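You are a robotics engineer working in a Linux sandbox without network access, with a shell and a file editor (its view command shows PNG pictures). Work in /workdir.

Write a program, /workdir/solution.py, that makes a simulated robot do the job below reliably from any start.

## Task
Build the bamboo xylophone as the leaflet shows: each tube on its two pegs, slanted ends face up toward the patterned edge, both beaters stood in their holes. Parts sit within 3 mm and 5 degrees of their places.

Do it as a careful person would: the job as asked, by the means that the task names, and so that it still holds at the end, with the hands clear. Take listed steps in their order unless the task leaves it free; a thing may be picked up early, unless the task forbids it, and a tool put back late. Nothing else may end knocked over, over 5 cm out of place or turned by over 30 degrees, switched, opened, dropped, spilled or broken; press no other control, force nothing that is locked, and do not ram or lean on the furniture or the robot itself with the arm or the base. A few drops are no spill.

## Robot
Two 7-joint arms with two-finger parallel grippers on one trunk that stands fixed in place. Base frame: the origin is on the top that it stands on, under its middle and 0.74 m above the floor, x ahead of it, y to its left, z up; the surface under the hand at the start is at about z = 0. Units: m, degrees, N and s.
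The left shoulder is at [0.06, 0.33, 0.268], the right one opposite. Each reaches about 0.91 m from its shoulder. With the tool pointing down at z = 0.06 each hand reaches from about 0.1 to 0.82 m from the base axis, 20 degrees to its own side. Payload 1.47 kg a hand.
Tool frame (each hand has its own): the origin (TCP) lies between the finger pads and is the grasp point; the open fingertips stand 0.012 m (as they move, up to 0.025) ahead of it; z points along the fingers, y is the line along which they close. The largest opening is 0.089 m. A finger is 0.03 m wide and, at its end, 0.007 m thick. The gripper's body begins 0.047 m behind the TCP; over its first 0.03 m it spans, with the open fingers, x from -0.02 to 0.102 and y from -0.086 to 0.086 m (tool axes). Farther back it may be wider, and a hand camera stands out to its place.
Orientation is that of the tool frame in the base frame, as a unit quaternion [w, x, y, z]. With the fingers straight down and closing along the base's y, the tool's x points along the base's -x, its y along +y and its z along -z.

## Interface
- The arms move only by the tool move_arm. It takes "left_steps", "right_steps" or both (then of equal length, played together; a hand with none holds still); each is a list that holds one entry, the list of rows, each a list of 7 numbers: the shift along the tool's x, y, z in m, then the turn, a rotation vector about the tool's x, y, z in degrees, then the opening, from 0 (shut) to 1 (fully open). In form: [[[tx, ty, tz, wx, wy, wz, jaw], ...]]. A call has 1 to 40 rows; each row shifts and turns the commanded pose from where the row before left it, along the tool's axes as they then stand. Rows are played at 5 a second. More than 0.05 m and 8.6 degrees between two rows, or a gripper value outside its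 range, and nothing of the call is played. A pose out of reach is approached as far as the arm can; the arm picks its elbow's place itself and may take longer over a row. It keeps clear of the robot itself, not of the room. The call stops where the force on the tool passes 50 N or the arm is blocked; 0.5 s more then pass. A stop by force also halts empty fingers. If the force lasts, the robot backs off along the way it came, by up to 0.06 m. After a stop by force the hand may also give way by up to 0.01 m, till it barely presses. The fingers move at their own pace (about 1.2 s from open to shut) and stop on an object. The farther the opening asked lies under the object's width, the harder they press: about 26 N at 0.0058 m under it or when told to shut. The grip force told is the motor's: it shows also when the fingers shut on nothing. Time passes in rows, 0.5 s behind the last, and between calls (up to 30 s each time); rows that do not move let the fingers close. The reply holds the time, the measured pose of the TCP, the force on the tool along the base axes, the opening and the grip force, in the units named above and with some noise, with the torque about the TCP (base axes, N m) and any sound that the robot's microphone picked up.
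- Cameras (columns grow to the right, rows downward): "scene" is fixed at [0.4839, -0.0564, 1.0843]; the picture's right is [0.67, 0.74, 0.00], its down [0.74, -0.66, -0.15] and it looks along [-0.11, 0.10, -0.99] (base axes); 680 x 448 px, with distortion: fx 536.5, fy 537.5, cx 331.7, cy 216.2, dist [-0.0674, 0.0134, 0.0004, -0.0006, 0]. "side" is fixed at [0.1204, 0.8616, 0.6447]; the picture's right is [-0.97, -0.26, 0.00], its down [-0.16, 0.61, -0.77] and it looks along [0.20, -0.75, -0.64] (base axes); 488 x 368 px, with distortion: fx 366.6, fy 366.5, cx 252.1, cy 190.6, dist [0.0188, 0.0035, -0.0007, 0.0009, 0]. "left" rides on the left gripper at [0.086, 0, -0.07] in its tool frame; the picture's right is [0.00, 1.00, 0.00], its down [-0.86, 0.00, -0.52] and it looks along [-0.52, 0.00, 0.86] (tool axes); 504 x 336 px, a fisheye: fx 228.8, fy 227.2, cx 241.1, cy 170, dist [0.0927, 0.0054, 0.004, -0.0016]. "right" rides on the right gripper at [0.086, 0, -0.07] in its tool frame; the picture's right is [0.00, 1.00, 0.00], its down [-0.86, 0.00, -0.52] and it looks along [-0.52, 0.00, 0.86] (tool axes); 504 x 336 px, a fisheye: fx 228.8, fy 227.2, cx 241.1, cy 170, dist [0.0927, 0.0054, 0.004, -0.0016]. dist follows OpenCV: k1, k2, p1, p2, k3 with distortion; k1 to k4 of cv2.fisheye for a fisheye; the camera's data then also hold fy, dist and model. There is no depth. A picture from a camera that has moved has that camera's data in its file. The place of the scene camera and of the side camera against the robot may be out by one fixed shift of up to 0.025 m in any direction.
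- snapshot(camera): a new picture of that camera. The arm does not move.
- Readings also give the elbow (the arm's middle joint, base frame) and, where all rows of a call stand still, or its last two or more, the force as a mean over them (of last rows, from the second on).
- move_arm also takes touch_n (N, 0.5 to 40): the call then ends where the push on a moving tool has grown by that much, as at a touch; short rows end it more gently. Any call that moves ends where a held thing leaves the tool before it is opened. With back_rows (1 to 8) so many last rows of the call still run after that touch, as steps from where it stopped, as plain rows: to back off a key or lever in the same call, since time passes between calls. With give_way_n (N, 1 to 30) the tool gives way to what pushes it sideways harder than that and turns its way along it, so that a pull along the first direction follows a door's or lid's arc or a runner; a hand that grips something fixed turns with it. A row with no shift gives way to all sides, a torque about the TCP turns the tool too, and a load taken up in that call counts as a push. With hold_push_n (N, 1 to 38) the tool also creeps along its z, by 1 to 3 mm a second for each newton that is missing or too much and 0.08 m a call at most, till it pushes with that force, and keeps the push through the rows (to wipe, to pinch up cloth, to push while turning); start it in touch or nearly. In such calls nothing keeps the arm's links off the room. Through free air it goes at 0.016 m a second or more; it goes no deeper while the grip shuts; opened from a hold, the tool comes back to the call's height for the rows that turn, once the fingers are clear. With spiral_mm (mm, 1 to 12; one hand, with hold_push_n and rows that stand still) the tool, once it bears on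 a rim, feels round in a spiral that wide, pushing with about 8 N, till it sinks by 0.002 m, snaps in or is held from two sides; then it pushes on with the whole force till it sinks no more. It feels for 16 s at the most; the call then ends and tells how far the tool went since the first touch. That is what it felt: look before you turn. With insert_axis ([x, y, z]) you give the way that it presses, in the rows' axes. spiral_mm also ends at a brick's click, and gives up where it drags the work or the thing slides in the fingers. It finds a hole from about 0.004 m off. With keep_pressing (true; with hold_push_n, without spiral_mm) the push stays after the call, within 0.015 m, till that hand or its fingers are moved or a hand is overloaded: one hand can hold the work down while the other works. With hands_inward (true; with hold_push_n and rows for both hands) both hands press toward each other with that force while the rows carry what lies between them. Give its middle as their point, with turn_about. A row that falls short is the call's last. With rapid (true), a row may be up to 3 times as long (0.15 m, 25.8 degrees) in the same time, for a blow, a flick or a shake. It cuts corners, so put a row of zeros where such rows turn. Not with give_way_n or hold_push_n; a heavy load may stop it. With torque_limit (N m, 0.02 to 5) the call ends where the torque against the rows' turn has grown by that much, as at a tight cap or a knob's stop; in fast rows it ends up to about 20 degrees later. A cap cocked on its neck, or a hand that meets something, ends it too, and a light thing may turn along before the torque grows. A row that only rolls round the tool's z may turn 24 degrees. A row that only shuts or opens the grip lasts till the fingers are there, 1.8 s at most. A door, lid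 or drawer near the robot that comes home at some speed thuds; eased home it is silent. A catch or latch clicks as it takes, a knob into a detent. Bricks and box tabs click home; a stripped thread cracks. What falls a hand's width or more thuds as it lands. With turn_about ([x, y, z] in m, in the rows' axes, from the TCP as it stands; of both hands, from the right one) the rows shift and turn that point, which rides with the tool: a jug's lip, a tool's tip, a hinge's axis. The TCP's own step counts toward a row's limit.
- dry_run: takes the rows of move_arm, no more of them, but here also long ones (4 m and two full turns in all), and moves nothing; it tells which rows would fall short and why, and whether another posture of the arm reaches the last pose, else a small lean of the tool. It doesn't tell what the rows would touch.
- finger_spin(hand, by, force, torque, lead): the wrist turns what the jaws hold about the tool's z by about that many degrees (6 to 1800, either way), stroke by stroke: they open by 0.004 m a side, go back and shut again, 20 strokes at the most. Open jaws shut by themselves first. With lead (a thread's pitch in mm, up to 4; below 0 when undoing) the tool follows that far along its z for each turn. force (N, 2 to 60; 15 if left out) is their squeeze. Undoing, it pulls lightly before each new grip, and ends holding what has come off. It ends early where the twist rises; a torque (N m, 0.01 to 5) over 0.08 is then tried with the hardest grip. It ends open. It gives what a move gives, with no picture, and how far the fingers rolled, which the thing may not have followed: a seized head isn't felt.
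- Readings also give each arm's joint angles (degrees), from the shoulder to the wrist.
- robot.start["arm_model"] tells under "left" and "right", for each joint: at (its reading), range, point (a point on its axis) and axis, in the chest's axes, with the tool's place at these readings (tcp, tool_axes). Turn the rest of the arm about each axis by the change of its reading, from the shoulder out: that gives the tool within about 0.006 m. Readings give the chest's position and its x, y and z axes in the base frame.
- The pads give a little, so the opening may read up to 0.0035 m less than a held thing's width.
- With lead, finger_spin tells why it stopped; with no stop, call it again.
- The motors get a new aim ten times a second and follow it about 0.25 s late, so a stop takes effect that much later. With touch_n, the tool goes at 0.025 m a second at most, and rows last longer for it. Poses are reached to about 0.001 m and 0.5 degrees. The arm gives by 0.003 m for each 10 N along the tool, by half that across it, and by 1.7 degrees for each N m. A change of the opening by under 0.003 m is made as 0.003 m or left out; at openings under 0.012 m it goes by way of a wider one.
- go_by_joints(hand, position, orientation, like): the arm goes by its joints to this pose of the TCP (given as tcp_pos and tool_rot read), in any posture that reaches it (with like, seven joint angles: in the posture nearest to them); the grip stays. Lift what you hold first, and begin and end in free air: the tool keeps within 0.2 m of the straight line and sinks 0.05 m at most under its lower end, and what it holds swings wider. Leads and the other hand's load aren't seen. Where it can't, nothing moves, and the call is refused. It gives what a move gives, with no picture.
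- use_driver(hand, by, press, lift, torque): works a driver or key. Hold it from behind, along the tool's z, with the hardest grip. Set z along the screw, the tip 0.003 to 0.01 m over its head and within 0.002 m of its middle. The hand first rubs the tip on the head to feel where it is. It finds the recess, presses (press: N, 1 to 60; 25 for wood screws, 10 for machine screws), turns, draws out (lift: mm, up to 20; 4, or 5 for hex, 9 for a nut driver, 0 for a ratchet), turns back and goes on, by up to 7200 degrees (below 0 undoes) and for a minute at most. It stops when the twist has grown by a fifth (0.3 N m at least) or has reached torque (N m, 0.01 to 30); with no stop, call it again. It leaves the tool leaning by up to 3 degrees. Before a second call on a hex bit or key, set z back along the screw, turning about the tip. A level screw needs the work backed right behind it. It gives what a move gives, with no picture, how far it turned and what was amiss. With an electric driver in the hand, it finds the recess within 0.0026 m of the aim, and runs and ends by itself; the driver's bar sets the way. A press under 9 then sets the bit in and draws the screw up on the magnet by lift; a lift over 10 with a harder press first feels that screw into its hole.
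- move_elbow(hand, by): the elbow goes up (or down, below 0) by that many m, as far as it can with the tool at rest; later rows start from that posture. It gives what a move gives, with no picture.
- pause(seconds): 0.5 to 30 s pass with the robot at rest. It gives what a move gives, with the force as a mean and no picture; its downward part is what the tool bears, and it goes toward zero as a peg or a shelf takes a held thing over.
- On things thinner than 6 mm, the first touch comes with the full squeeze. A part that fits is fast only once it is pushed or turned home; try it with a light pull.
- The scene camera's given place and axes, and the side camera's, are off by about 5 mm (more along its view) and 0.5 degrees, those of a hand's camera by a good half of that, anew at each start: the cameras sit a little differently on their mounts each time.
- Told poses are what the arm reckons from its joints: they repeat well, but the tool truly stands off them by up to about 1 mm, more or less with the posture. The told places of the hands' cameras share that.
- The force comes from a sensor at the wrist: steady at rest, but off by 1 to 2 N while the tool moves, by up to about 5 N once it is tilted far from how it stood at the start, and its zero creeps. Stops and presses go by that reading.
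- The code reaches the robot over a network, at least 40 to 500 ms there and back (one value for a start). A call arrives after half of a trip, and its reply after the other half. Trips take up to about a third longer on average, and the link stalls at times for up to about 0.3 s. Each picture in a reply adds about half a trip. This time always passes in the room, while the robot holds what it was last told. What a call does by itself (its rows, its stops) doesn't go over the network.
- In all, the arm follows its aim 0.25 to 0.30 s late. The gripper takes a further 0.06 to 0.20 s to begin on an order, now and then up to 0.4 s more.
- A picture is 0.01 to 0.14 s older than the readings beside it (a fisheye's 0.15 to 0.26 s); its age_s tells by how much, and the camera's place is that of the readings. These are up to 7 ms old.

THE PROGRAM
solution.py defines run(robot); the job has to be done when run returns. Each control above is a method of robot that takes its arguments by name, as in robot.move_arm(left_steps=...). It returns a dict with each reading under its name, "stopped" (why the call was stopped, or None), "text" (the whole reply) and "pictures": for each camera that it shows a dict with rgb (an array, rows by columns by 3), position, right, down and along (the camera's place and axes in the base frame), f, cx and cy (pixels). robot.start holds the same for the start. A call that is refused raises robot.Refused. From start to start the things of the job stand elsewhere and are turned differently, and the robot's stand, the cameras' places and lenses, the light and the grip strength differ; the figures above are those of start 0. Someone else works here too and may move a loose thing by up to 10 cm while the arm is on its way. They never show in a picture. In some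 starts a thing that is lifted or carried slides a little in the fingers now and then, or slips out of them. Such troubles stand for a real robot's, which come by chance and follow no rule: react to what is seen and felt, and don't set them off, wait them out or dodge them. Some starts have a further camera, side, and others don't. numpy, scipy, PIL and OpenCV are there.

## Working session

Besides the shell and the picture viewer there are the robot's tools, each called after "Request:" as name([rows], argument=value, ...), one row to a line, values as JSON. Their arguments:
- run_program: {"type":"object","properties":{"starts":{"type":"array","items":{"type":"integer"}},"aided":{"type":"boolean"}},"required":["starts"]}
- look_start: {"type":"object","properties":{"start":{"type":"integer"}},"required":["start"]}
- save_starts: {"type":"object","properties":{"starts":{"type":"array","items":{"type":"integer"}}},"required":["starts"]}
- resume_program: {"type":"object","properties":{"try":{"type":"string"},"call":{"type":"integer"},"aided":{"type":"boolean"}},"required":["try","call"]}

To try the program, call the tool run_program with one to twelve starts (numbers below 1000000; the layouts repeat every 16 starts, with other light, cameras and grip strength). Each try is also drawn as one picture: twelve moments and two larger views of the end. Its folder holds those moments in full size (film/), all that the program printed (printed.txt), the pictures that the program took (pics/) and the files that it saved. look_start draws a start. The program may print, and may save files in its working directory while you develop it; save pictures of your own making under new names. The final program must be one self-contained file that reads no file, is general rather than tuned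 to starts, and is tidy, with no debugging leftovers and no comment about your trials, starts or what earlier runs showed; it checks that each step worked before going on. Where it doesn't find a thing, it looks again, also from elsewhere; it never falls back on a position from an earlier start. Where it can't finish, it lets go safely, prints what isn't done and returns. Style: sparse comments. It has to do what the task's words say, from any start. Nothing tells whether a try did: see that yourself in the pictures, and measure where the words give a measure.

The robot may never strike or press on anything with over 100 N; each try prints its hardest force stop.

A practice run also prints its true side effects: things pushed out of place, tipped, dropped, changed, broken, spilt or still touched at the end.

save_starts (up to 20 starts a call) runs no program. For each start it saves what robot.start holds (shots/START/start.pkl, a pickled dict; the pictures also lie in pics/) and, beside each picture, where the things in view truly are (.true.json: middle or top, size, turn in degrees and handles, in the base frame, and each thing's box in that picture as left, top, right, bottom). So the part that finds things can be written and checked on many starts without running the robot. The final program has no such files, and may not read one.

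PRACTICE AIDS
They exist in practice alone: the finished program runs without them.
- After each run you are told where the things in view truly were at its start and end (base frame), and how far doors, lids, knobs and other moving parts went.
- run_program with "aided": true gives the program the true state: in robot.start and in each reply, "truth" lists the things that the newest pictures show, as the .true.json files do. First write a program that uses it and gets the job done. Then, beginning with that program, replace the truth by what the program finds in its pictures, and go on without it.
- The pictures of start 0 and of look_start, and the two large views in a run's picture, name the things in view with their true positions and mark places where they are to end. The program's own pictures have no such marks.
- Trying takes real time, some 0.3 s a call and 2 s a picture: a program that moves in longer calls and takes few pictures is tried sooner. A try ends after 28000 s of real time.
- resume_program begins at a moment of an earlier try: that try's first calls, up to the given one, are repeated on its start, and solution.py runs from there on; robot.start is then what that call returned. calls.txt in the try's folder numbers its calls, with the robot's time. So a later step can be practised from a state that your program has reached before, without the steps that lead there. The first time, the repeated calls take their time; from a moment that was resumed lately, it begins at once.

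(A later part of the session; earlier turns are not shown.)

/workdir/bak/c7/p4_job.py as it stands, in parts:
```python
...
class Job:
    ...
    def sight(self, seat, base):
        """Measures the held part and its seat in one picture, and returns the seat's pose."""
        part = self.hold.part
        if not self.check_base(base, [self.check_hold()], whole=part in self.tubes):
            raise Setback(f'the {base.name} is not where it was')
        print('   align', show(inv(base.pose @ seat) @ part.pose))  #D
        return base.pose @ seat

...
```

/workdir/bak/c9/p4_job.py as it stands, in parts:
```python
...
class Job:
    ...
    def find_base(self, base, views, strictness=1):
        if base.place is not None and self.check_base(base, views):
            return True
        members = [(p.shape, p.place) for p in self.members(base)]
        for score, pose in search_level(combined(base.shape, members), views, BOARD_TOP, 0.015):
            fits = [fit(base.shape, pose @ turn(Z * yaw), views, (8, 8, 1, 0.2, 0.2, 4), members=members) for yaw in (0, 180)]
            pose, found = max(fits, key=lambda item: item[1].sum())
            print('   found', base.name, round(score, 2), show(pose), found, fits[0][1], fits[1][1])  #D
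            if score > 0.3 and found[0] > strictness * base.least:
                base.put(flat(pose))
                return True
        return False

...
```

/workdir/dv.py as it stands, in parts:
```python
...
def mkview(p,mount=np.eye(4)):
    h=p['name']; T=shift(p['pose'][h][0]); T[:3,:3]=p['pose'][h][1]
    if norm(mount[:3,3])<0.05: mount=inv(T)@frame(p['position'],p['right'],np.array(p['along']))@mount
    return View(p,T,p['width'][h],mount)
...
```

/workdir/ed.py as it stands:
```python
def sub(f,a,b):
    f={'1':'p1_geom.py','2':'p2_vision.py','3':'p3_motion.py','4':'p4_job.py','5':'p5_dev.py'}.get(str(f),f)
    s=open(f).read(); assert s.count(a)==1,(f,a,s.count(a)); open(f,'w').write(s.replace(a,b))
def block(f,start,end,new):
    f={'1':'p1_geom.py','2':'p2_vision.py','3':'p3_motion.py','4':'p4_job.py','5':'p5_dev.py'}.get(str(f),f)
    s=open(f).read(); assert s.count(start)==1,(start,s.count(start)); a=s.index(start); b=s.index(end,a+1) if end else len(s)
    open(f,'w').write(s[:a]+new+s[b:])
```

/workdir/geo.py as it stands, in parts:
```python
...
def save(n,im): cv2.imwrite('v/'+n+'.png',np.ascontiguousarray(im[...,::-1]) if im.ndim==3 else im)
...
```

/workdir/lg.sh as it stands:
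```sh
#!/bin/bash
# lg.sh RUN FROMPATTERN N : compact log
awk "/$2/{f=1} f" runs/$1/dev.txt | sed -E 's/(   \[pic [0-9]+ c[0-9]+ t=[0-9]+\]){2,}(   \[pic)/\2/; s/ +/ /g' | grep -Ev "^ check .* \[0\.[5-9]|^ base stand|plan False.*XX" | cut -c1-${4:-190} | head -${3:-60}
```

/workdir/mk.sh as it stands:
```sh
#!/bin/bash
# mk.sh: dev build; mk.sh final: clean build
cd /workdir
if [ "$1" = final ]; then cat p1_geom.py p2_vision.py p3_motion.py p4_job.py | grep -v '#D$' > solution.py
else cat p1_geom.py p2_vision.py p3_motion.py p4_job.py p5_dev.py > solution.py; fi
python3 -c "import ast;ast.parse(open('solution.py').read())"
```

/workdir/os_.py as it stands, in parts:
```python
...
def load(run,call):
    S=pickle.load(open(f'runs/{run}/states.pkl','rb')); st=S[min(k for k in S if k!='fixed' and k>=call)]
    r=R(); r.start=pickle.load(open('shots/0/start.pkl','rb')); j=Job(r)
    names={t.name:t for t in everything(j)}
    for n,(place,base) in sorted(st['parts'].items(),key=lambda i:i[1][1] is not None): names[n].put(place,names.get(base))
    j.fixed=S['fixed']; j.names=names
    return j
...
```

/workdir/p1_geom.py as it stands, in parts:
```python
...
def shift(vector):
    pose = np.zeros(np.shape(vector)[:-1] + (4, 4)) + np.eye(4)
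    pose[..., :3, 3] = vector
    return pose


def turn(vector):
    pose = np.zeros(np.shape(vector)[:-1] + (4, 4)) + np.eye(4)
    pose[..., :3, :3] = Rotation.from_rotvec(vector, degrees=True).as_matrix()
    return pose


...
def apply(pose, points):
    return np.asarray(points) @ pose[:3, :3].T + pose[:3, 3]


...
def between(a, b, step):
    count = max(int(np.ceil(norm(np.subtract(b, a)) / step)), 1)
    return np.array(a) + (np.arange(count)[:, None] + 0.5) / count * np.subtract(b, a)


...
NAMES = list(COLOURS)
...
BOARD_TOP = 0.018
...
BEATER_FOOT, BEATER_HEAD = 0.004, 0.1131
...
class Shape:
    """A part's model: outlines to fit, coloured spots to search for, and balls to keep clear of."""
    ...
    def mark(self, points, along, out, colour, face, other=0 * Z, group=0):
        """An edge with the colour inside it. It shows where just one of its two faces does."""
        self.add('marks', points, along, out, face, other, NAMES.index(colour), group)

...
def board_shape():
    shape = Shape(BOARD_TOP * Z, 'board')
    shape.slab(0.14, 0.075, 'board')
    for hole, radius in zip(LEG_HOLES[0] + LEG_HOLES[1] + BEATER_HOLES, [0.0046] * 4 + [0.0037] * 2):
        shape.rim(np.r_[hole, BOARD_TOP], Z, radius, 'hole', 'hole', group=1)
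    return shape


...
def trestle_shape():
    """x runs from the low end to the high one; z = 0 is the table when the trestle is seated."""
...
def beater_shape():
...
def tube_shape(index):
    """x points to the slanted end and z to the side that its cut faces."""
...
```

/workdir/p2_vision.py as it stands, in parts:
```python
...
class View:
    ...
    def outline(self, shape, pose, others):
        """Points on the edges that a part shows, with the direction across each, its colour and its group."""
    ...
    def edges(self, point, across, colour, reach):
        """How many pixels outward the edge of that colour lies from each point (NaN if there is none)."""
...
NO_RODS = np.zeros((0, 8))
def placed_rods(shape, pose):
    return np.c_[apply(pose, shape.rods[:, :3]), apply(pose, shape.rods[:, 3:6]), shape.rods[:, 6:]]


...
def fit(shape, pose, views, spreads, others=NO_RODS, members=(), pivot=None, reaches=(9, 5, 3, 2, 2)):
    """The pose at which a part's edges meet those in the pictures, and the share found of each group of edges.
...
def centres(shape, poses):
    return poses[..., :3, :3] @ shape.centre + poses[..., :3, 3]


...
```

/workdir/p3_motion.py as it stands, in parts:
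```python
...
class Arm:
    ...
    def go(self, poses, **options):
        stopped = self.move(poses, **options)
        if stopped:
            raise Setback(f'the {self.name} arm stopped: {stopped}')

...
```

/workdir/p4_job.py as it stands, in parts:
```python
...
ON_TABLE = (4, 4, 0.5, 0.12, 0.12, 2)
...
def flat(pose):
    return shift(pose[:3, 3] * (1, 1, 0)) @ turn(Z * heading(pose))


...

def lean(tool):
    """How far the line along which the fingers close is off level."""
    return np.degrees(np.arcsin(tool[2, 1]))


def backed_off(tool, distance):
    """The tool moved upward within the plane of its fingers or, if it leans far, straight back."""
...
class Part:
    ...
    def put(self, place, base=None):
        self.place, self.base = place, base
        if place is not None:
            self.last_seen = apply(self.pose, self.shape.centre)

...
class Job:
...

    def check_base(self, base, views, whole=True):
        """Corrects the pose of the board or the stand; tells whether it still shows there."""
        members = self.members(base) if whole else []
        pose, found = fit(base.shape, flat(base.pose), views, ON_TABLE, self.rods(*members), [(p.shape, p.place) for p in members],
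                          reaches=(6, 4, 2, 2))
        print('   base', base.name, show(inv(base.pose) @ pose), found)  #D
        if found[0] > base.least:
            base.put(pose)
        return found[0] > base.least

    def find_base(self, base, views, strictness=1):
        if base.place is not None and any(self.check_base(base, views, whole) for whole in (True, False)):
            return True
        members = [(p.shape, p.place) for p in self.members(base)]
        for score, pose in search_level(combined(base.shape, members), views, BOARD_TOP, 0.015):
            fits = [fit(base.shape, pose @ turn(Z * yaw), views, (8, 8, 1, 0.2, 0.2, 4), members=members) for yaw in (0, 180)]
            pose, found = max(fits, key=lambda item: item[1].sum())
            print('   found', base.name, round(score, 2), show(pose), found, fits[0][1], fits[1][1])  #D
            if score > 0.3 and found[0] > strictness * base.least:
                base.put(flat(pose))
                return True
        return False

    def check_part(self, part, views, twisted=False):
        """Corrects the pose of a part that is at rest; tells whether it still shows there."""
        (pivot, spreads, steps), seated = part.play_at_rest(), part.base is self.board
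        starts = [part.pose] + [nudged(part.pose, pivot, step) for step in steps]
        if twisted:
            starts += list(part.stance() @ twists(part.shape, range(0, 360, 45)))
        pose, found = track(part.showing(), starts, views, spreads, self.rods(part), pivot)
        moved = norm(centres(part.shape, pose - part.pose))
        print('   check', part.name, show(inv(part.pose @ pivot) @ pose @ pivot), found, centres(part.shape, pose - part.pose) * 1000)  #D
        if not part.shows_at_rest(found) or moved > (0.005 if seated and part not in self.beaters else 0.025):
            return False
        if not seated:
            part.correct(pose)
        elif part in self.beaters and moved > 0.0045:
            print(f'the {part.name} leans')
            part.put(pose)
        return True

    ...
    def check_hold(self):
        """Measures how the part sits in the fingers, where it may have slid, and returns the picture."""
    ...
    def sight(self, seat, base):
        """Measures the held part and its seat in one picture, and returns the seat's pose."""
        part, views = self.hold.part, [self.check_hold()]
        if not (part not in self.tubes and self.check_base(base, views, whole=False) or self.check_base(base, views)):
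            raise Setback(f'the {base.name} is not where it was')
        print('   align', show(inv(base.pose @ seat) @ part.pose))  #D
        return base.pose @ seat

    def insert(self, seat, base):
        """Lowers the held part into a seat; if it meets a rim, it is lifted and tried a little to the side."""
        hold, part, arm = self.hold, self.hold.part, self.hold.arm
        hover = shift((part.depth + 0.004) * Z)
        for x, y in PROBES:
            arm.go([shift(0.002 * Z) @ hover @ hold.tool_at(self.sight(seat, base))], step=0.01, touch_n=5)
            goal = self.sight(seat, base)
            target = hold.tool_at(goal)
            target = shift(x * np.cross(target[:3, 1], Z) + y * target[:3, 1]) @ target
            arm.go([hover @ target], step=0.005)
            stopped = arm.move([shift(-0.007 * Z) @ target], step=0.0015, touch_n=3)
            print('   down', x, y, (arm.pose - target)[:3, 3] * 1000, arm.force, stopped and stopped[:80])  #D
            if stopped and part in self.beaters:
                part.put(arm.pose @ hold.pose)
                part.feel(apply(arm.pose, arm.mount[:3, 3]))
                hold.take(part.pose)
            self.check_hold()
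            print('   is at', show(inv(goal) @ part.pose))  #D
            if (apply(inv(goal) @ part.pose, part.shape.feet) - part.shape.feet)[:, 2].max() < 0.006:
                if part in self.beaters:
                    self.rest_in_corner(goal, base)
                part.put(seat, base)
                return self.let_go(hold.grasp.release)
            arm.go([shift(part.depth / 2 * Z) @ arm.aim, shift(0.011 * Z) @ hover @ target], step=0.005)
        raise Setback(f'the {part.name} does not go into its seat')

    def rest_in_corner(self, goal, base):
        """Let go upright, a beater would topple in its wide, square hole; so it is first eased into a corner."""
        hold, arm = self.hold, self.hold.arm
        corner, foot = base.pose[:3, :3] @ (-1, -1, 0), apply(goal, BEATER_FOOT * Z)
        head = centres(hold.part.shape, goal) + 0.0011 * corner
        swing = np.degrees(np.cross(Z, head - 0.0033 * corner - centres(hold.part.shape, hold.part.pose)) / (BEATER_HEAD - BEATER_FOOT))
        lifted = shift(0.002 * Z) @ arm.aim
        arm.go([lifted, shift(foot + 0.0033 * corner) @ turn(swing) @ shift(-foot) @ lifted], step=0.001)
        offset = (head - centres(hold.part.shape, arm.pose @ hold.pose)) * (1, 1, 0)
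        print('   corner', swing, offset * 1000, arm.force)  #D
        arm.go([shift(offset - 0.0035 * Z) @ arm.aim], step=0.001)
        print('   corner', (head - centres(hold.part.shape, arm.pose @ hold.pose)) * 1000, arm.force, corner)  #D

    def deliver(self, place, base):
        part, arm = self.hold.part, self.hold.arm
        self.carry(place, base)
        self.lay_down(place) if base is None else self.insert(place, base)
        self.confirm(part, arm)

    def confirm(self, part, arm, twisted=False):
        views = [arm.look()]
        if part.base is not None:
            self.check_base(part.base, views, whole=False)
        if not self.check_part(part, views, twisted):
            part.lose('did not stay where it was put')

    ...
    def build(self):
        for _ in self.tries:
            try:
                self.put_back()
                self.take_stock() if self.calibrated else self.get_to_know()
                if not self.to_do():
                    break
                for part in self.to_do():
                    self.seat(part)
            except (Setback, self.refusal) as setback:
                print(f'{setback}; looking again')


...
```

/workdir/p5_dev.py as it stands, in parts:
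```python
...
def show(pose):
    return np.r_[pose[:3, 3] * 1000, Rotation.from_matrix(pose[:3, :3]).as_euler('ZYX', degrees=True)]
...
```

```bash
cd /workdir && n=$(grep -a -n "beater 2 does not go" runs/037_start29/dev.txt | cut -d: -f1); awk -v n=$n 'NR<n && NR>n-135' runs/037_start29/dev.txt | grep -a -E "base board|RESULT|==|down|plan|check" | sed -E 's/ +/ /g' | cut -c1-250 | head -36; ls runs/037_start29/pics | wc -l;  ls runs/037_start29/pics | tail -n 3
```

```text
 [pic 36 c1350 t=2196] base board [ 6.42 -2.73 0.09 0.96 -0.03 0. ] [0.82 0. 0. ]
 RESULT {'press': 0.006, 'relook': 0, 'release': 0.032, 'head': 0.0013, 'down': 0.0025, 'arm': 'left', 'toolx': [-0.7, 0.71, 0.02], 'offset': [-0.8, -1.34, 0.0], 'f1': [1.5, 1.8, 1.6], 'f2': [2.0, 2.4, 2.3], 'believed': [-1.11, -1.28, 0.57], 'name': 
== beater 2 1056.0 2195.9
 plan True left [ -0. -0. 18.2 -135. 0. -180. ] 0.02 [ 15.98 -16.72 0.82 109.86 -1.54 91.78 149. ] [ 16.03 -17.46 0.29 146.77 0.08 50.66 149.43] height 0.17
 [pic 30 c1358 t=2209] check beater 2 [-0. -0. -0. -0.01 -0.75 1.19] [0.67 0.89 0. ] [-2.01 1.41 0.19]
 [pic 31 c1361 t=2214] check beater 2 [ 0. -0. 0. 0. 0.15 0.33] [0.67 0.89 0. ] [-0.6 -0.23 0.02]
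 base board [ 0. 0.76 -0.07 0.09 0.03 -0.01] [0.63 0. 0. ]
 base board [-0. -0.18 0.09 -0.08 0.01 0. ] [0.71 0. 0. ]
 down 0.0 0.0 [ 0.14 -0.03 14.29] [ 0.1 -0.4 1.3] stopped in row 5 (left hand): the force on the tool changed by as much as was as
 base board [-0. -0.29 -0.05 -0.11 -0.01 -0. ] [0.6 0. 0. ]
 base board [ 0. 0.63 -0.05 0.16 -0. -0. ] [0.69 0. 0. ]
 down 0.0 0.0 [-0.1 0.15 13.6 ] [0.1 0. 1.2] stopped in row 6 (left hand): the force on the tool changed by as much as was as
 base board [ 1.89 -0.39 -0.02 0.11 -0. -0. ] [0.63 0.04 0. ]
 base board [ 0.62 0.04 0.01 -0.15 -0. 0. ] [0.69 0.14 0. ]
 down 0.0013 0.0 [-0.23 -0.24 13.43] [ 0.3 -0.3 0.9] stopped in row 5 (left hand): the force on the tool changed by as much as was as
 base board [ 0. -0.05 0. 0.19 0. -0. ] [0.63 0. 0. ]
 base board [-0.87 0.02 -0.01 -0.13 -0. 0. ] [0.72 0.15 0. ]
 down -0.0013 0.0 [ 0.71 -0.22 13.54] [0.2 0.1 1.2] stopped in row 5 (left hand): the force on the tool changed by as much as was as
 base board [ 0. 0.12 -0.01 -0. -0. -0.01] [0.61 0. 0. ]
 base board [ 0. -0.46 -0.01 -0.16 -0. -0. ] [0.67 0. 0. ]
 down 0.0 0.0013 [-0.51 -0.22 13.47] [0.1 0.3 0.9] stopped in row 6 (left hand): the force on the tool changed by as much as was as
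 base board [ 0. 0.15 -0.03 0.17 -0.01 -0. ] [0.66 0. 0. ]
 base board [ 0. 0.12 -0.01 -0. 0. -0. ] [0.69 0. 0. ]
 down 0.0 -0.0013 [ 0.19 0.41 13.88] [-0.2 -0.2 1.1] stopped in row 5 (left hand): the force on the tool changed by as much as was as
 base board [ 0. -0.15 0.08 -0.06 0. 0. ] [0.66 0. 0. ]
 base board [ 0. 0.12 -0.11 -0.02 -0.01 -0. ] [0.67 0. 0. ]
 down 0.0026 0.0 [ 0.37 -0.2 13.62] [0. 0. 1.] stopped in row 5 (left hand): the force on the tool changed by as much as was as
 base board [0. 0.31 0.08 0.08 0.01 0. ] [0.63 0. 0. ]
 base board [ 0. -0.08 -0.03 -0.09 -0. -0. ] [0.64 0. 0. ]
 down -0.0026 0.0 [-0.1 0.15 13.68] [0.2 0. 1.2] stopped in row 5 (left hand): the force on the tool changed by as much as was as
 base board [ 0. -0.23 0.06 0.08 0.01 0. ] [0.65 0. 0. ]
 base board [ 0. -0.15 -0.06 0.02 -0.01 -0. ] [0.61 0. 0. ]
 down 0.0013 0.0013 [-0.16 -1.36 13.91] [-0.1 0. 1. ] stopped in row 6 (left hand): the force on the tool changed by as much as was as
 base board [0. 0.43 0.02 0.08 0. 0. ] [0.66 0. 0. ]
 base board [-0.03 0.25 -0.08 -0.08 -0. -0. ] [0.65 0.19 0. ]
 down -0.0013 -0.0013 [-0.05 0.57 13.84] [ 0. -0.3 1. ] stopped in row 5 (left hand): the force on the tool changed by as much as was as
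1020
993_left.png
997_left.json
997_left.png
```

```bash
cd /workdir && ls runs/037_start29/pics | grep -E "^13(4|5|6)" | tr '\n' ' '; python3 - <<'EOF'
from PIL import Image
import glob
fs=[f for f in sorted(glob.glob('/workdir/runs/037_start29/pics/13[456]*.png'))]
print(fs)
sel=[f for f in fs if any(k in f for k in ('1350','1361'))]
ims=[Image.open(f).resize((1008,672),Image.LANCZOS).crop((150,50,850,672)) for f in sel]
o=Image.new('RGB',(700*len(ims),622))
for i,m in enumerate(ims): o.paste(m,(700*i,0))
o.save('/workdir/v/o.png')
EOF
```

```text
1340_left.json 1340_left.png 1345_left.json 1345_left.png 134_right.json 134_right.png 1353_left.json 1353_left.png 1356_left.json 1356_left.png 1363_left.json 1363_left.png 1367_left.json 1367_left.png ['/workdir/runs/037_start29/pics/1340_left.png', '/workdir/runs/037_start29/pics/1345_left.png', '/workdir/runs/037_start29/pics/134_right.png', '/workdir/runs/037_start29/pics/1353_left.png', '/workdir/runs/037_start29/pics/1356_left.png', '/workdir/runs/037_start29/pics/1363_left.png', '/workdir/runs/037_start29/pics/1367_left.png']Traceback (most recent call last):
    fh = fp.fileno()
         ^^^^^^^^^
AttributeError: '_idat' object has no attribute 'fileno'

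During handling of the above exception, another exception occurred:

Traceback (most recent call last):
  File "<stdin>", line 9, in <module>
ValueError: cannot write empty image
```

View /workdir/v/o.png

```bash
cd /workdir && python3 - <<'EOF'
from PIL import Image
sel=['/workdir/runs/037_start29/pics/%d_left.png'%k for k in (1345,1356)]
ims=[Image.open(f).resize((1008,672),Image.LANCZOS).crop((150,50,850,672)) for f in sel]
o=Image.new('RGB',(700*len(ims),622))
for i,m in enumerate(ims): o.paste(m,(700*i,0))
o.save('/workdir/v/o.png')
EOF
sed -n 1340,1352p runs/037_start29/calls.txt | tr '\n' ';'
```

```text
1340 2179.8 s snapshot;1341 2181.6 s move_arm;1342 2185.2 s move_arm;1343 2186.7 s pause;1344 2187.1 s snapshot;1345 2189.3 s move_arm;1346 2190.8 s move_arm;1347 2192.4 s move_arm;1348 2194.5 s move_arm;1349 2195.9 s pause;1350 2196.3 s snapshot;1351 2197.7 s dry_run;1352 2200.0 s move_arm;
```

View /workdir/v/o.png

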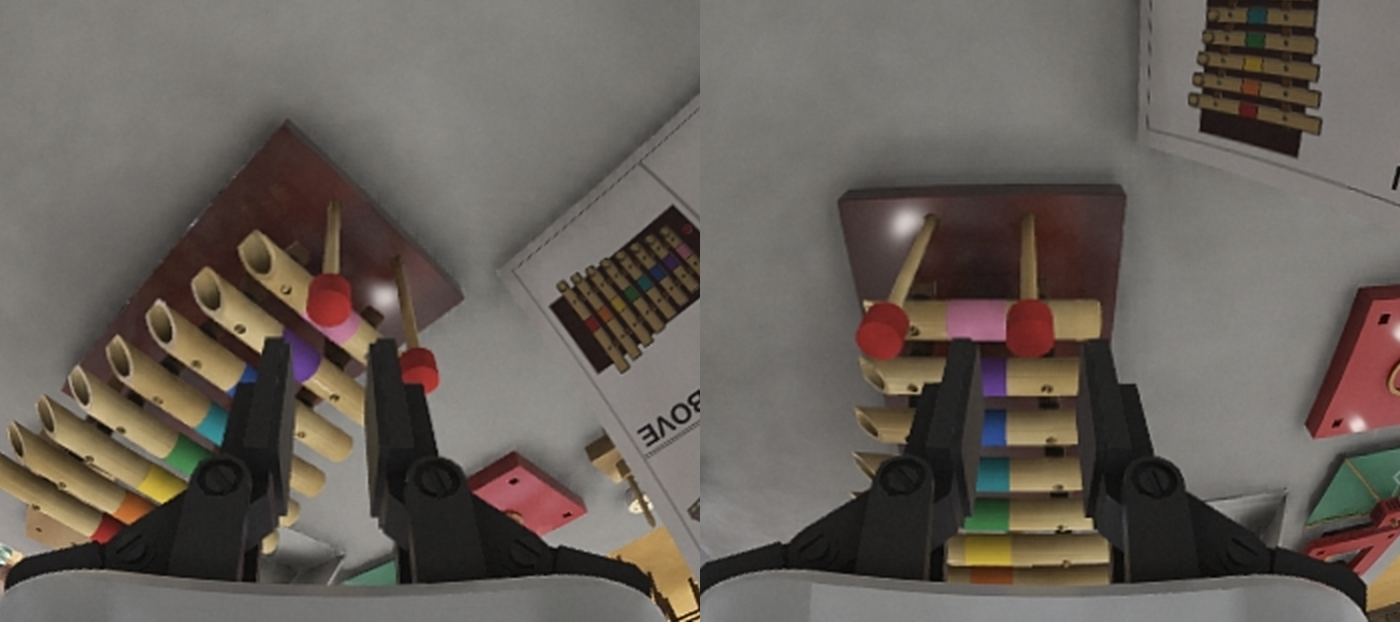

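```bash
cd /workdir && cat dv.py && cat > e53.py <<'EOF'
import sys,glob,pickle
from dv import *
S=Shape(BOARD_TOP*Z,'board')
col=sys.argv[1]
for out,al,far,half in ((X,Y,0.14,0.075),(Y,X,0.075,0.14)):
    for side in (1,-1):
        m=side*far*out; e=between(m-(half-0.005)*al,m+(half-0.005)*al,0.008)
        S.mark(e,al,side*out,col,side*out,-Z)
B=board_shape(); shapes={'trestle':trestle_shape(),'beater':beater_shape()}
for d in sorted(glob.glob('runs/035*/log.pkl')):
    L=pickle.load(open(d,'rb')); offs=[];tops=[]; n=0
    for p in L[30:]:
        P=p['parts']
        if P['board'] is None: continue
        v=mkview(p)
        if norm(v.eye-P['board'][:3,3])>0.35: continue
        rods=np.vstack([NO_RODS]+[placed_rods(shapes.get(k.split()[0]) or tube_shape(NAMES.index(k.split()[0])),q) for k,q in P.items() if q is not None and k not in('board','stand')])
        pose,found=fit(B,P['board'],[v],(2,2,.5,.12,.12,1),rods,reaches=(3,2,2))
        if found[1]<0.5: continue
        pt,ac,c,g=v.outline(S,pose,rods)
        if len(pt)<5: continue
        o,px=v.edges(pt,ac,c,3); n+=len(o); offs+=list((o*px*1000)[~np.isnan(o)])
    print(d[5:16],n,'found %.2f'%(len(offs)/max(n,1)),np.percentile(offs,[10,25,50,75,90]).round(2) if offs else '')
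EOF
python3 e53.py board; python3 e53.py dark
```

```text
import pickle, numpy as np, cv2
exec(open('p1_geom.py').read()); exec(open('p2_vision.py').read())
from geo import save, sheet, gam
np.set_printoptions(precision=2,suppress=True,linewidth=170)
def mkview(p,mount=np.eye(4)):
    h=p['name']; T=shift(p['pose'][h][0]); T[:3,:3]=p['pose'][h][1]
    if norm(mount[:3,3])<0.05: mount=inv(T)@frame(p['position'],p['right'],np.array(p['along']))@mount
    return View(p,T,p['width'][h],mount)
def show(pose): return np.r_[pose[:3,3]*1000,Rotation.from_matrix(pose[:3,:3]).as_euler('ZYX',degrees=True)]
def draw(v,items,s=3,others=NO_RODS,crop=True,mask=False):
    im=gam(np.clip(v.rgb*130,0,255).astype(np.uint8))
    if mask: im=(im*(0.6+0.4*v.mask[...,None])).astype(np.uint8)
    im=cv2.resize(im,None,fx=s,fy=s,interpolation=cv2.INTER_CUBIC); U=[]
    for sh,pose in items:
        P,N,C,G=v.outline(sh,pose,others)
        if not len(P): continue
        off,px=v.edges(P,N,C,2)
        u,w=v.project(P); u=(u+.5)*s-.5; w=(w+.5)*s-.5; U.append(np.c_[u,w])
        for a,b,o in zip(u,w,off):
            cv2.circle(im,(int(round(a)),int(round(b))),1,(255,0,0) if np.isnan(o) else (0,255,0) if abs(o)<0.9 else (0,0,255),-1)
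    if crop and U:
        U=np.vstack(U); a=np.maximum(U.min(0)-25,0).astype(int); b=(U.max(0)+25).astype(int); im=im[a[1]:b[1],a[0]:b[0]]
    return np.ascontiguousarray(im)
SH={'board':board_shape(),'stand':stand_shape()}
for k in range(2): SH[f'trestle {k+1}']=trestle_shape(); SH[f'beater {k+1}']=beater_shape()
for k in range(8): SH[f'{NAMES[k]} tube']=tube_shape(k)
def runlog(r):
    import glob
    return pickle.load(open(sorted(glob.glob(f'runs/{r}*/log.pkl'),key=len)[0],'rb'))
def lv(L,k): return mkview(L[k],L[k]['mount'])
035_start27 369 found 0.58 [-2.03 -1.73 -1.4  -1.   -0.07]
035_start28 68 found 0.97 [-1.47 -1.41 -1.22 -1.1  -0.94]
035_start29 971 found 0.68 [-2.98 -2.32 -1.15 -0.64 -0.21]
035_start30 396 found 0.86 [-1.8  -1.63 -1.32 -0.21  0.87]
035_start31 528 found 0.65 [-1.84 -1.17 -0.7  -0.15  0.17]
035_start32 656 found 0.76 [-1.9  -1.09 -0.41  0.12  0.76]
035_start33 174 found 0.39 [-2.75 -2.26 -1.56 -0.23  0.37]
035_start34 716 found 0.77 [-1.68 -1.35 -1.08 -0.43  0.14]
035_start35 172 found 0.80 [-1.31 -1.22 -1.04 -0.57  0.09]
035_start36 81 found 0.64 [-1.37 -0.78  0.09  0.2   0.3 ]
035_start37 136 found 1.00 [-1.38 -1.21 -1.02 -0.64  0.23]
035_start38 607 found 0.74 [-1.38 -0.61 -0.06  0.4   0.74]
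035_start27 369 found 0.39 [-1.18 -0.99 -0.81  0.04  0.97]
035_start28 68 found 0.00 
035_start29 971 found 0.49 [-1.31 -1.07 -0.46 -0.05  0.42]
035_start30 396 found 0.31 [-1.53 -1.27 -0.21  0.19  0.47]
035_start31 528 found 0.50 [-0.67 -0.32 -0.    0.28  0.63]
035_start32 656 found 0.52 [-1.69 -1.1  -0.15  0.46  1.06]
035_start33 174 found 0.24 [-1.97 -1.47 -0.57 -0.08  0.41]
035_start34 716 found 0.27 [-1.05 -0.73 -0.39 -0.01  0.35]
035_start35 172 found 0.41 [-0.67 -0.61 -0.51 -0.02  0.2 ]
035_start36 81 found 0.31 [-0.33 -0.06  0.19  0.31  0.61]
035_start37 136 found 0.14 [-1.29 -0.75  0.24  0.35  0.43]
035_start38 607 found 0.74 [-0.41 -0.17  0.08  0.43  0.79]
```

```bash
cd /workdir && python3 - <<'EOF'
from ed import *
block(4,"    def check_base(self","    def find_base(",'''    def check_base(self, base, views, bare=True):
        """Corrects the pose of the board or the stand, first with what sits on it, then bare; tells whether it shows there."""
        members, shows = self.members(base), False
        for pieces in (members, []) if bare and members else (members,):
            pose, found = fit(base.shape, flat(base.pose), views, ON_TABLE, self.rods(*pieces), [(p.shape, p.place) for p in pieces],
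                              reaches=(3, 2, 2) if shows else (6, 4, 2, 2))
            print('   base', base.name, len(pieces), show(inv(base.pose) @ pose), found)  #D
            if found[0] > base.least:
                base.put(pose)
                shows = True
        return shows

''')
sub(4,"if base.place is not None and any(self.check_base(base, views, whole) for whole in (True, False)):","if base.place is not None and self.check_base(base, views):")
sub(4,'''        part, views = self.hold.part, [self.check_hold()]
        if not (part not in self.tubes and self.check_base(base, views, whole=False) or self.check_base(base, views)):
''','''        part = self.hold.part
        if not self.check_base(base, [self.check_hold()], bare=part not in self.tubes):
''')
sub(4,"self.check_base(part.base, views, whole=False)","self.check_base(part.base, views)")
sub(4,"self.rest_in_corner(goal, base)","self.rest_in_corner(seat, base)")
block(4,"    def rest_in_corner(","    def deliver(",'''    def rest_in_corner(self, seat, base):
        """Let go upright, a beater would topple in its wide, square hole; so it is first eased into a corner."""
        hold, arm, shape = self.hold, self.hold.arm, self.hold.part.shape
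        corner, foot = base.pose[:3, :3] @ (-1, -1, 0), apply(base.pose @ seat, BEATER_FOOT * Z)
        swing = np.degrees(np.cross(Z, centres(shape, base.pose @ seat - hold.part.pose) - 0.0024 * corner) / (BEATER_HEAD - BEATER_FOOT))
        lifted = shift(0.002 * Z) @ arm.aim
        arm.go([lifted, shift(foot + 0.0033 * corner) @ turn(swing) @ shift(-foot) @ lifted], step=0.001)
        goal = self.sight(seat, base)
        offset = (centres(shape, goal - hold.part.pose) + 0.0009 * corner) * (1, 1, 0)
        print('   corner', swing, offset * 1000, arm.force)  #D
        arm.go([shift(offset - 0.003 * Z) @ arm.aim], step=0.001)

''')
sub(4,"moved > 0.0045:","moved > 0.0035:")
sub(4,'''def lean(tool):
    """How far the line along which the fingers close is off level."""
    return np.degrees(np.arcsin(tool[2, 1]))


''','')
EOF
grep -n "lean(" p?_*.py; grep -n "whole" p4_job.py; ./mk.sh; sed -n '/def check_base/,/def find_base/p' p4_job.py | head -5
```

```text
p4_old.py:18:def lean(tool):
p4_old.py:71:            seats = not along and abs(lean(inv(self.pose) @ self.stance() @ tips)) < 7
316:        """Looks over the whole table, each time from somewhat other places."""
    def check_base(self, base, views, bare=True):
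        """Corrects the pose of the board or the stand, first with what sits on it, then bare; tells whether it shows there."""
        members, shows = self.members(base), False
        for pieces in (members, []) if bare and members else (members,):
            pose, found = fit(base.shape, flat(base.pose), views, ON_TABLE, self.rods(*pieces), [(p.shape, p.place) for p in pieces],
```

```bash
cd /workdir && ./lg.sh 035_start31 "== trestle 2" 36 150; ./lg.sh 035_start30 "== orange" 34 150
```

```text
== trestle 2 200.3 112.6
 options 12 12
 plan True right [ -0. 0. 14.98 180. 0. 180. ] 0.19 [ 0.37 -32.9 0.5 123.44 0.29 89.48 -87. ] [ 35.44 11.74 25.53 123.03 -7. 46.5 -119.44] height 0.24
 [pic 27 c118 t=211] check trestle 2 [-0.47 0.46 1.06 0.08 -0.08 0.6 ] [0.73 0.62 0.94] [0.48 0.45 1.06]
 [pic 28 c121 t=215] check trestle 2 [-0.6 0.03 -0.04 -0.06 0.13 -0.28] [0.64 0.63 0.8 ] [ 0.06 0.6 -0.04]
 at pick [ 0.14 0.37 0. -0.08 0.02 0.06] [ 0.2 -0.1 0.3]
 gripped 0.0111 [ 0.4 -0.1 0.4] [ 0.14 0.47 -0.2 -0.08 0.02 -0.1 ]
 [pic 29 c128 t=222] held [ 0.37 -0.36 -0.44 -0.15 -0.22 -0.51] [0.61 0.57 0.76] 0.0111
 [pic 30 c132 t=231] held [ 0.04 -0.18 0.07 -0.12 0.14 -0.14] [0.61 0.46 0.69] 0.0111
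 base board [-0.36 0.08 -0.42 0.06 0.01 -0.01] [0.91 0.84 0. ]
 align [ -1. -15.63 27.61 -0.23 0.05 0. ]
 [pic 31 c135 t=234] held [ 0.22 -0.05 -0.35 0.05 -0.07 -0.21] [0.58 0.45 0.58] 0.0111
 base board [ 0.63 -0.16 -0.13 -0.01 0.03 0.01] [0.93 0. 0. ]
 align [-0.02 -0.58 17.78 -0.18 -0.05 -0.23]
 down 0.0 0.0 [ 0.22 -0.02 10.97] [ 0.1 -0.3 -0.5] stopped in row 6 (right hand): the force on the tool changed by as much as was a
 [pic 32 c139 t=239] held [ 0.11 0.03 0.11 -0.02 -0.22 0.08] [0.46 0.5 0.58] 0.0111
 is at [ 0.79 -0.38 10.99 -0.2 -0.27 -0.15]
 [pic 33 c142 t=243] held [-0.17 0.02 0.16 -0. 0.09 0.11] [0.51 0.5 0.67] 0.0111
 base board [ 0.09 0.01 -0.06 -0.07 0.02 0. ] [0.87 0. 0. ]
 align [ 0.67 0.21 26.91 0.33 -0.22 0.52]
 [pic 34 c145 t=246] held [ 0.02 0.01 -0.15 0.02 0.11 -0.02] [0.54 0.42 0.52] 0.0111
 base board [-0.22 -0.02 -0.04 0. -0.02 -0. ] [0.93 0. 0. ]
 align [ 0.79 0.47 17.4 0.34 -0.1 0.51]
 down 0.0 0.0 [ 0.65 -0.6 11.3 ] [-0.2 -0.4 0.4] stopped in row 5 (right hand): the force on the tool changed by as much as was a
 [pic 35 c149 t=250] held [-0.12 -0.03 0.03 0.01 0.09 -0.28] [0.6 0.38 0.48] 0.0111
 is at [ 0.53 -0.23 11.33 0.36 -0.01 0.23]
 [pic 36 c152 t=254] held [ 0.36 -0.09 -0.45 -0.08 -0.34 -0.13] [0.65 0.4 0.52] 0.0111
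 base board [-0.31 -0.1 -0. -0.02 0.03 0.01] [0.91 0. 0. ]
 align [ 0.1 -1. 26.49 -0.16 0.01 -0.93]
 [pic 37 c155 t=256] held [-0.45 0.2 0.69 0.06 0.3 0.48] [0.53 0.53 0.69] 0.0111
 base board [ 0.16 0.16 0.23 -0.01 0. -0.01] [0.93 0. 0. ]
 align [-1.41 0.19 18.84 -0.1 0.4 0.03]
 down 0.0013 0.0 [-0.97 0.67 10.94] [-0.2 -0.5 -0.8] stopped in row 6 (right hand): the force on the tool changed by as much as was a
 [pic 38 c159 t=261] held [ 0.12 -0.13 -0.14 0.05 -0.12 -0.16] [0.56 0.4 0.58] 0.0111
 is at [-0.07 -0.99 10.7 -0.04 0.3 -0.48]
 [pic 39 c162 t=265] held [ 0.38 -0.07 -0.34 -0.07 -0.24 -0.42] [0.63 0.33 0.48] 0.0111
== orange tube 306.2 696.0
 options 28 24
 plan True left [-12.65 0. 23.41 180. 30. 180. ] 3.29 [-52.19 -28.28 2.91 120.23 -13.49 114.16 -31. ] [ 10.17 -42.33 40.44 156.65 1.9 76.73 -57.92] he
 [pic 93 c430 t=707] check orange tube [ 1.5 -0.83 -0.59 0.18 -0.18 1.68] [0.94 0.91 0.8 ] [-1.7 0.22 -0.59]
 [pic 94 c433 t=711] check orange tube [ 1.2 0. -0.86 0.07 -0.11 -0.07] [0.81 0.91 0.77] [-1.11 -0.45 -0.86]
 at pick [-0.41 0.46 -0.13 0.01 -0.06 0.06] [-2.2 -1.5 0.4]
 gripped 0.0179 [-2.2 -1.6 0.4] [-0.44 0.56 -0.11 0.01 -0.06 0.06]
 [pic 95 c440 t=720] held [ 0.23 -0.02 0.39 -0.09 0.11 0.11] [0.78 0.84 0.89] 0.0179
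 [pic 96 c444 t=731] held [-0.08 -0.14 0.09 -0.06 -0.01 -0.49] [0.66 0.84 0.85] 0.0179
 base board [-0.27 0.48 0.31 -0.11 -0.13 -0.02] [0.84 0.41 0.47]
 align [-0.18 0.59 35.55 0.14 -0.02 -0.49]
 [pic 97 c447 t=734] held [-0.03 -0.01 -0.08 -0. 0.11 -0.17] [0.72 0.84 0.75] 0.0179
 base board [ 0.15 0.15 -0.14 0.04 0.01 0.03] [0.81 0.5 0.62]
 align [ 0.13 -0.52 26.66 0.11 0.29 -0.24]
 down 0.0 0.0 [ 0.52 -0.39 11.63] [-0.4 0. 0.3] stopped in row 12 (left hand): the force on the tool changed by as much as was a
 [pic 98 c451 t=740] held [-0.72 0.01 1.81 -0.01 -7.75 0.15] [0.8 0.84 0.76] 0.0179
 is at [-1.03 -0.52 13.56 0.07 -7.83 0.35]
 [pic 99 c454 t=744] held [ 0.07 -0.11 0.02 -0.09 -0.13 -0.22] [0.79 0.84 0.72] 0.0179
 base board [ 0.25 0.12 0.05 0.1 -0.05 0. ] [0.86 0.47 0.46]
 align [-0.33 -0.12 37.55 -0.13 -7.81 -0.07]
 [pic 100 c457 t=747] held [-0.05 0.15 -0.16 0.16 0.2 0.09] [0.87 0.84 0.8 ] 0.0179
 base board [-0.49 -0.56 0.15 -0.16 -0. -0.02] [0.86 0.25 0.43]
 align [-1.06 0.94 26.47 0.17 0.49 -0.1 ]
 down 0.0 0.0 [-0.15 -0.18 19.45] [-0.5 0.3 0.4] stopped in row 6 (left hand): the force on the tool changed by as much as was as
 [pic 101 c461 t=752] held [-0.12 -0.02 0.18 -0.01 -0.65 -0.09] [0.88 0.84 0.76] 0.0179
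 is at [-0.61 0.15 19.66 0.17 -0.16 -0.19]
 [pic 102 c464 t=756] held [ 0.02 0.02 -0.02 -0.04 0. 0.46] [0.9 0.84 0.8 ] 0.0179
 base board [ 0.29 -0.08 0.01 0.06 0.01 0.01] [0.87 0.5 0.54]
 align [ 0.04 -0.06 35.88 -0.49 -1.08 0.51]
 [pic 103 c467 t=759] held [ 0.01 0.04 0.02 0.08 -0.05 -0.21] [0.9 0.84 0.84] 0.0179
 base board [-0.18 0.37 0.18 0.04 -0.01 -0.04] [0.88 0.5 0.43]
 align [ 0.7 -0.31 26.9 -0.43 -0.39 -0.49]
 down 0.0013 0.0 [-0.23 0.32 -0.66] [-0.5 0.3 0.4] stopped in row 20 (left hand): the force on the tool changed by as much as was a
 [pic 104 c471 t=767] held [-0.01 0.01 0.1 0.01 0.16 -0.63] [0.88 0.63 0.76] 0.0179
```

```bash
cd /workdir && cat runs/0[12]*/dev.txt runs/03[35678]*/dev.txt 2>/dev/null | sed -E 's/ *\[pic [^]]*\]//g' | grep -a -v -E "^( |==)" | sed -E 's/(pink|purple|blue|teal|green|yellow|orange|red) tube/tube/; s/ [12] / /; s/; looking again//' | cut -c1-70 | sort | uniq -c | sort -rn | head -24
```

```text
    142 the beater leans
     41 The xylophone is built.
     23 the tube lies another way
     23 the tube did not stay where it was put
     11 the tube slipped out
      9 the tube is not where it was
      9 the left arm stopped: the held thing left the tool
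      9 no arm can take the beater to its seat
      7 the beater was not found
      5 the tube does not lie as it did
      5 RESULT True [0.322, 0.211, 0.063]
      4 the tube cannot be taken to its seat from where it lies
      4 the right arm stopped: it fell short
      4 the beater does not lie as it did
      4 the beater did not stay where it was put
      4 Traceback (most recent call last):
      4 RESULT [(True, 1)] [0.373, 0.208, 0.063]
      4 RESULT [(True, 0)] [0.323, 0.21, 0.063]
      4 RESULT True [0.322, 0.212, 0.063]
      3 RESULT [(True, 1)] [0.373, 0.207, 0.063]
      3 RESULT [(True, 0)] [0.374, 0.207, 0.063]
      3 RESULT True [0.373, 0.207, 0.063]
      3 RESULT True [0.372, 0.209, 0.063]
      2 there is no way to carry the tube
```

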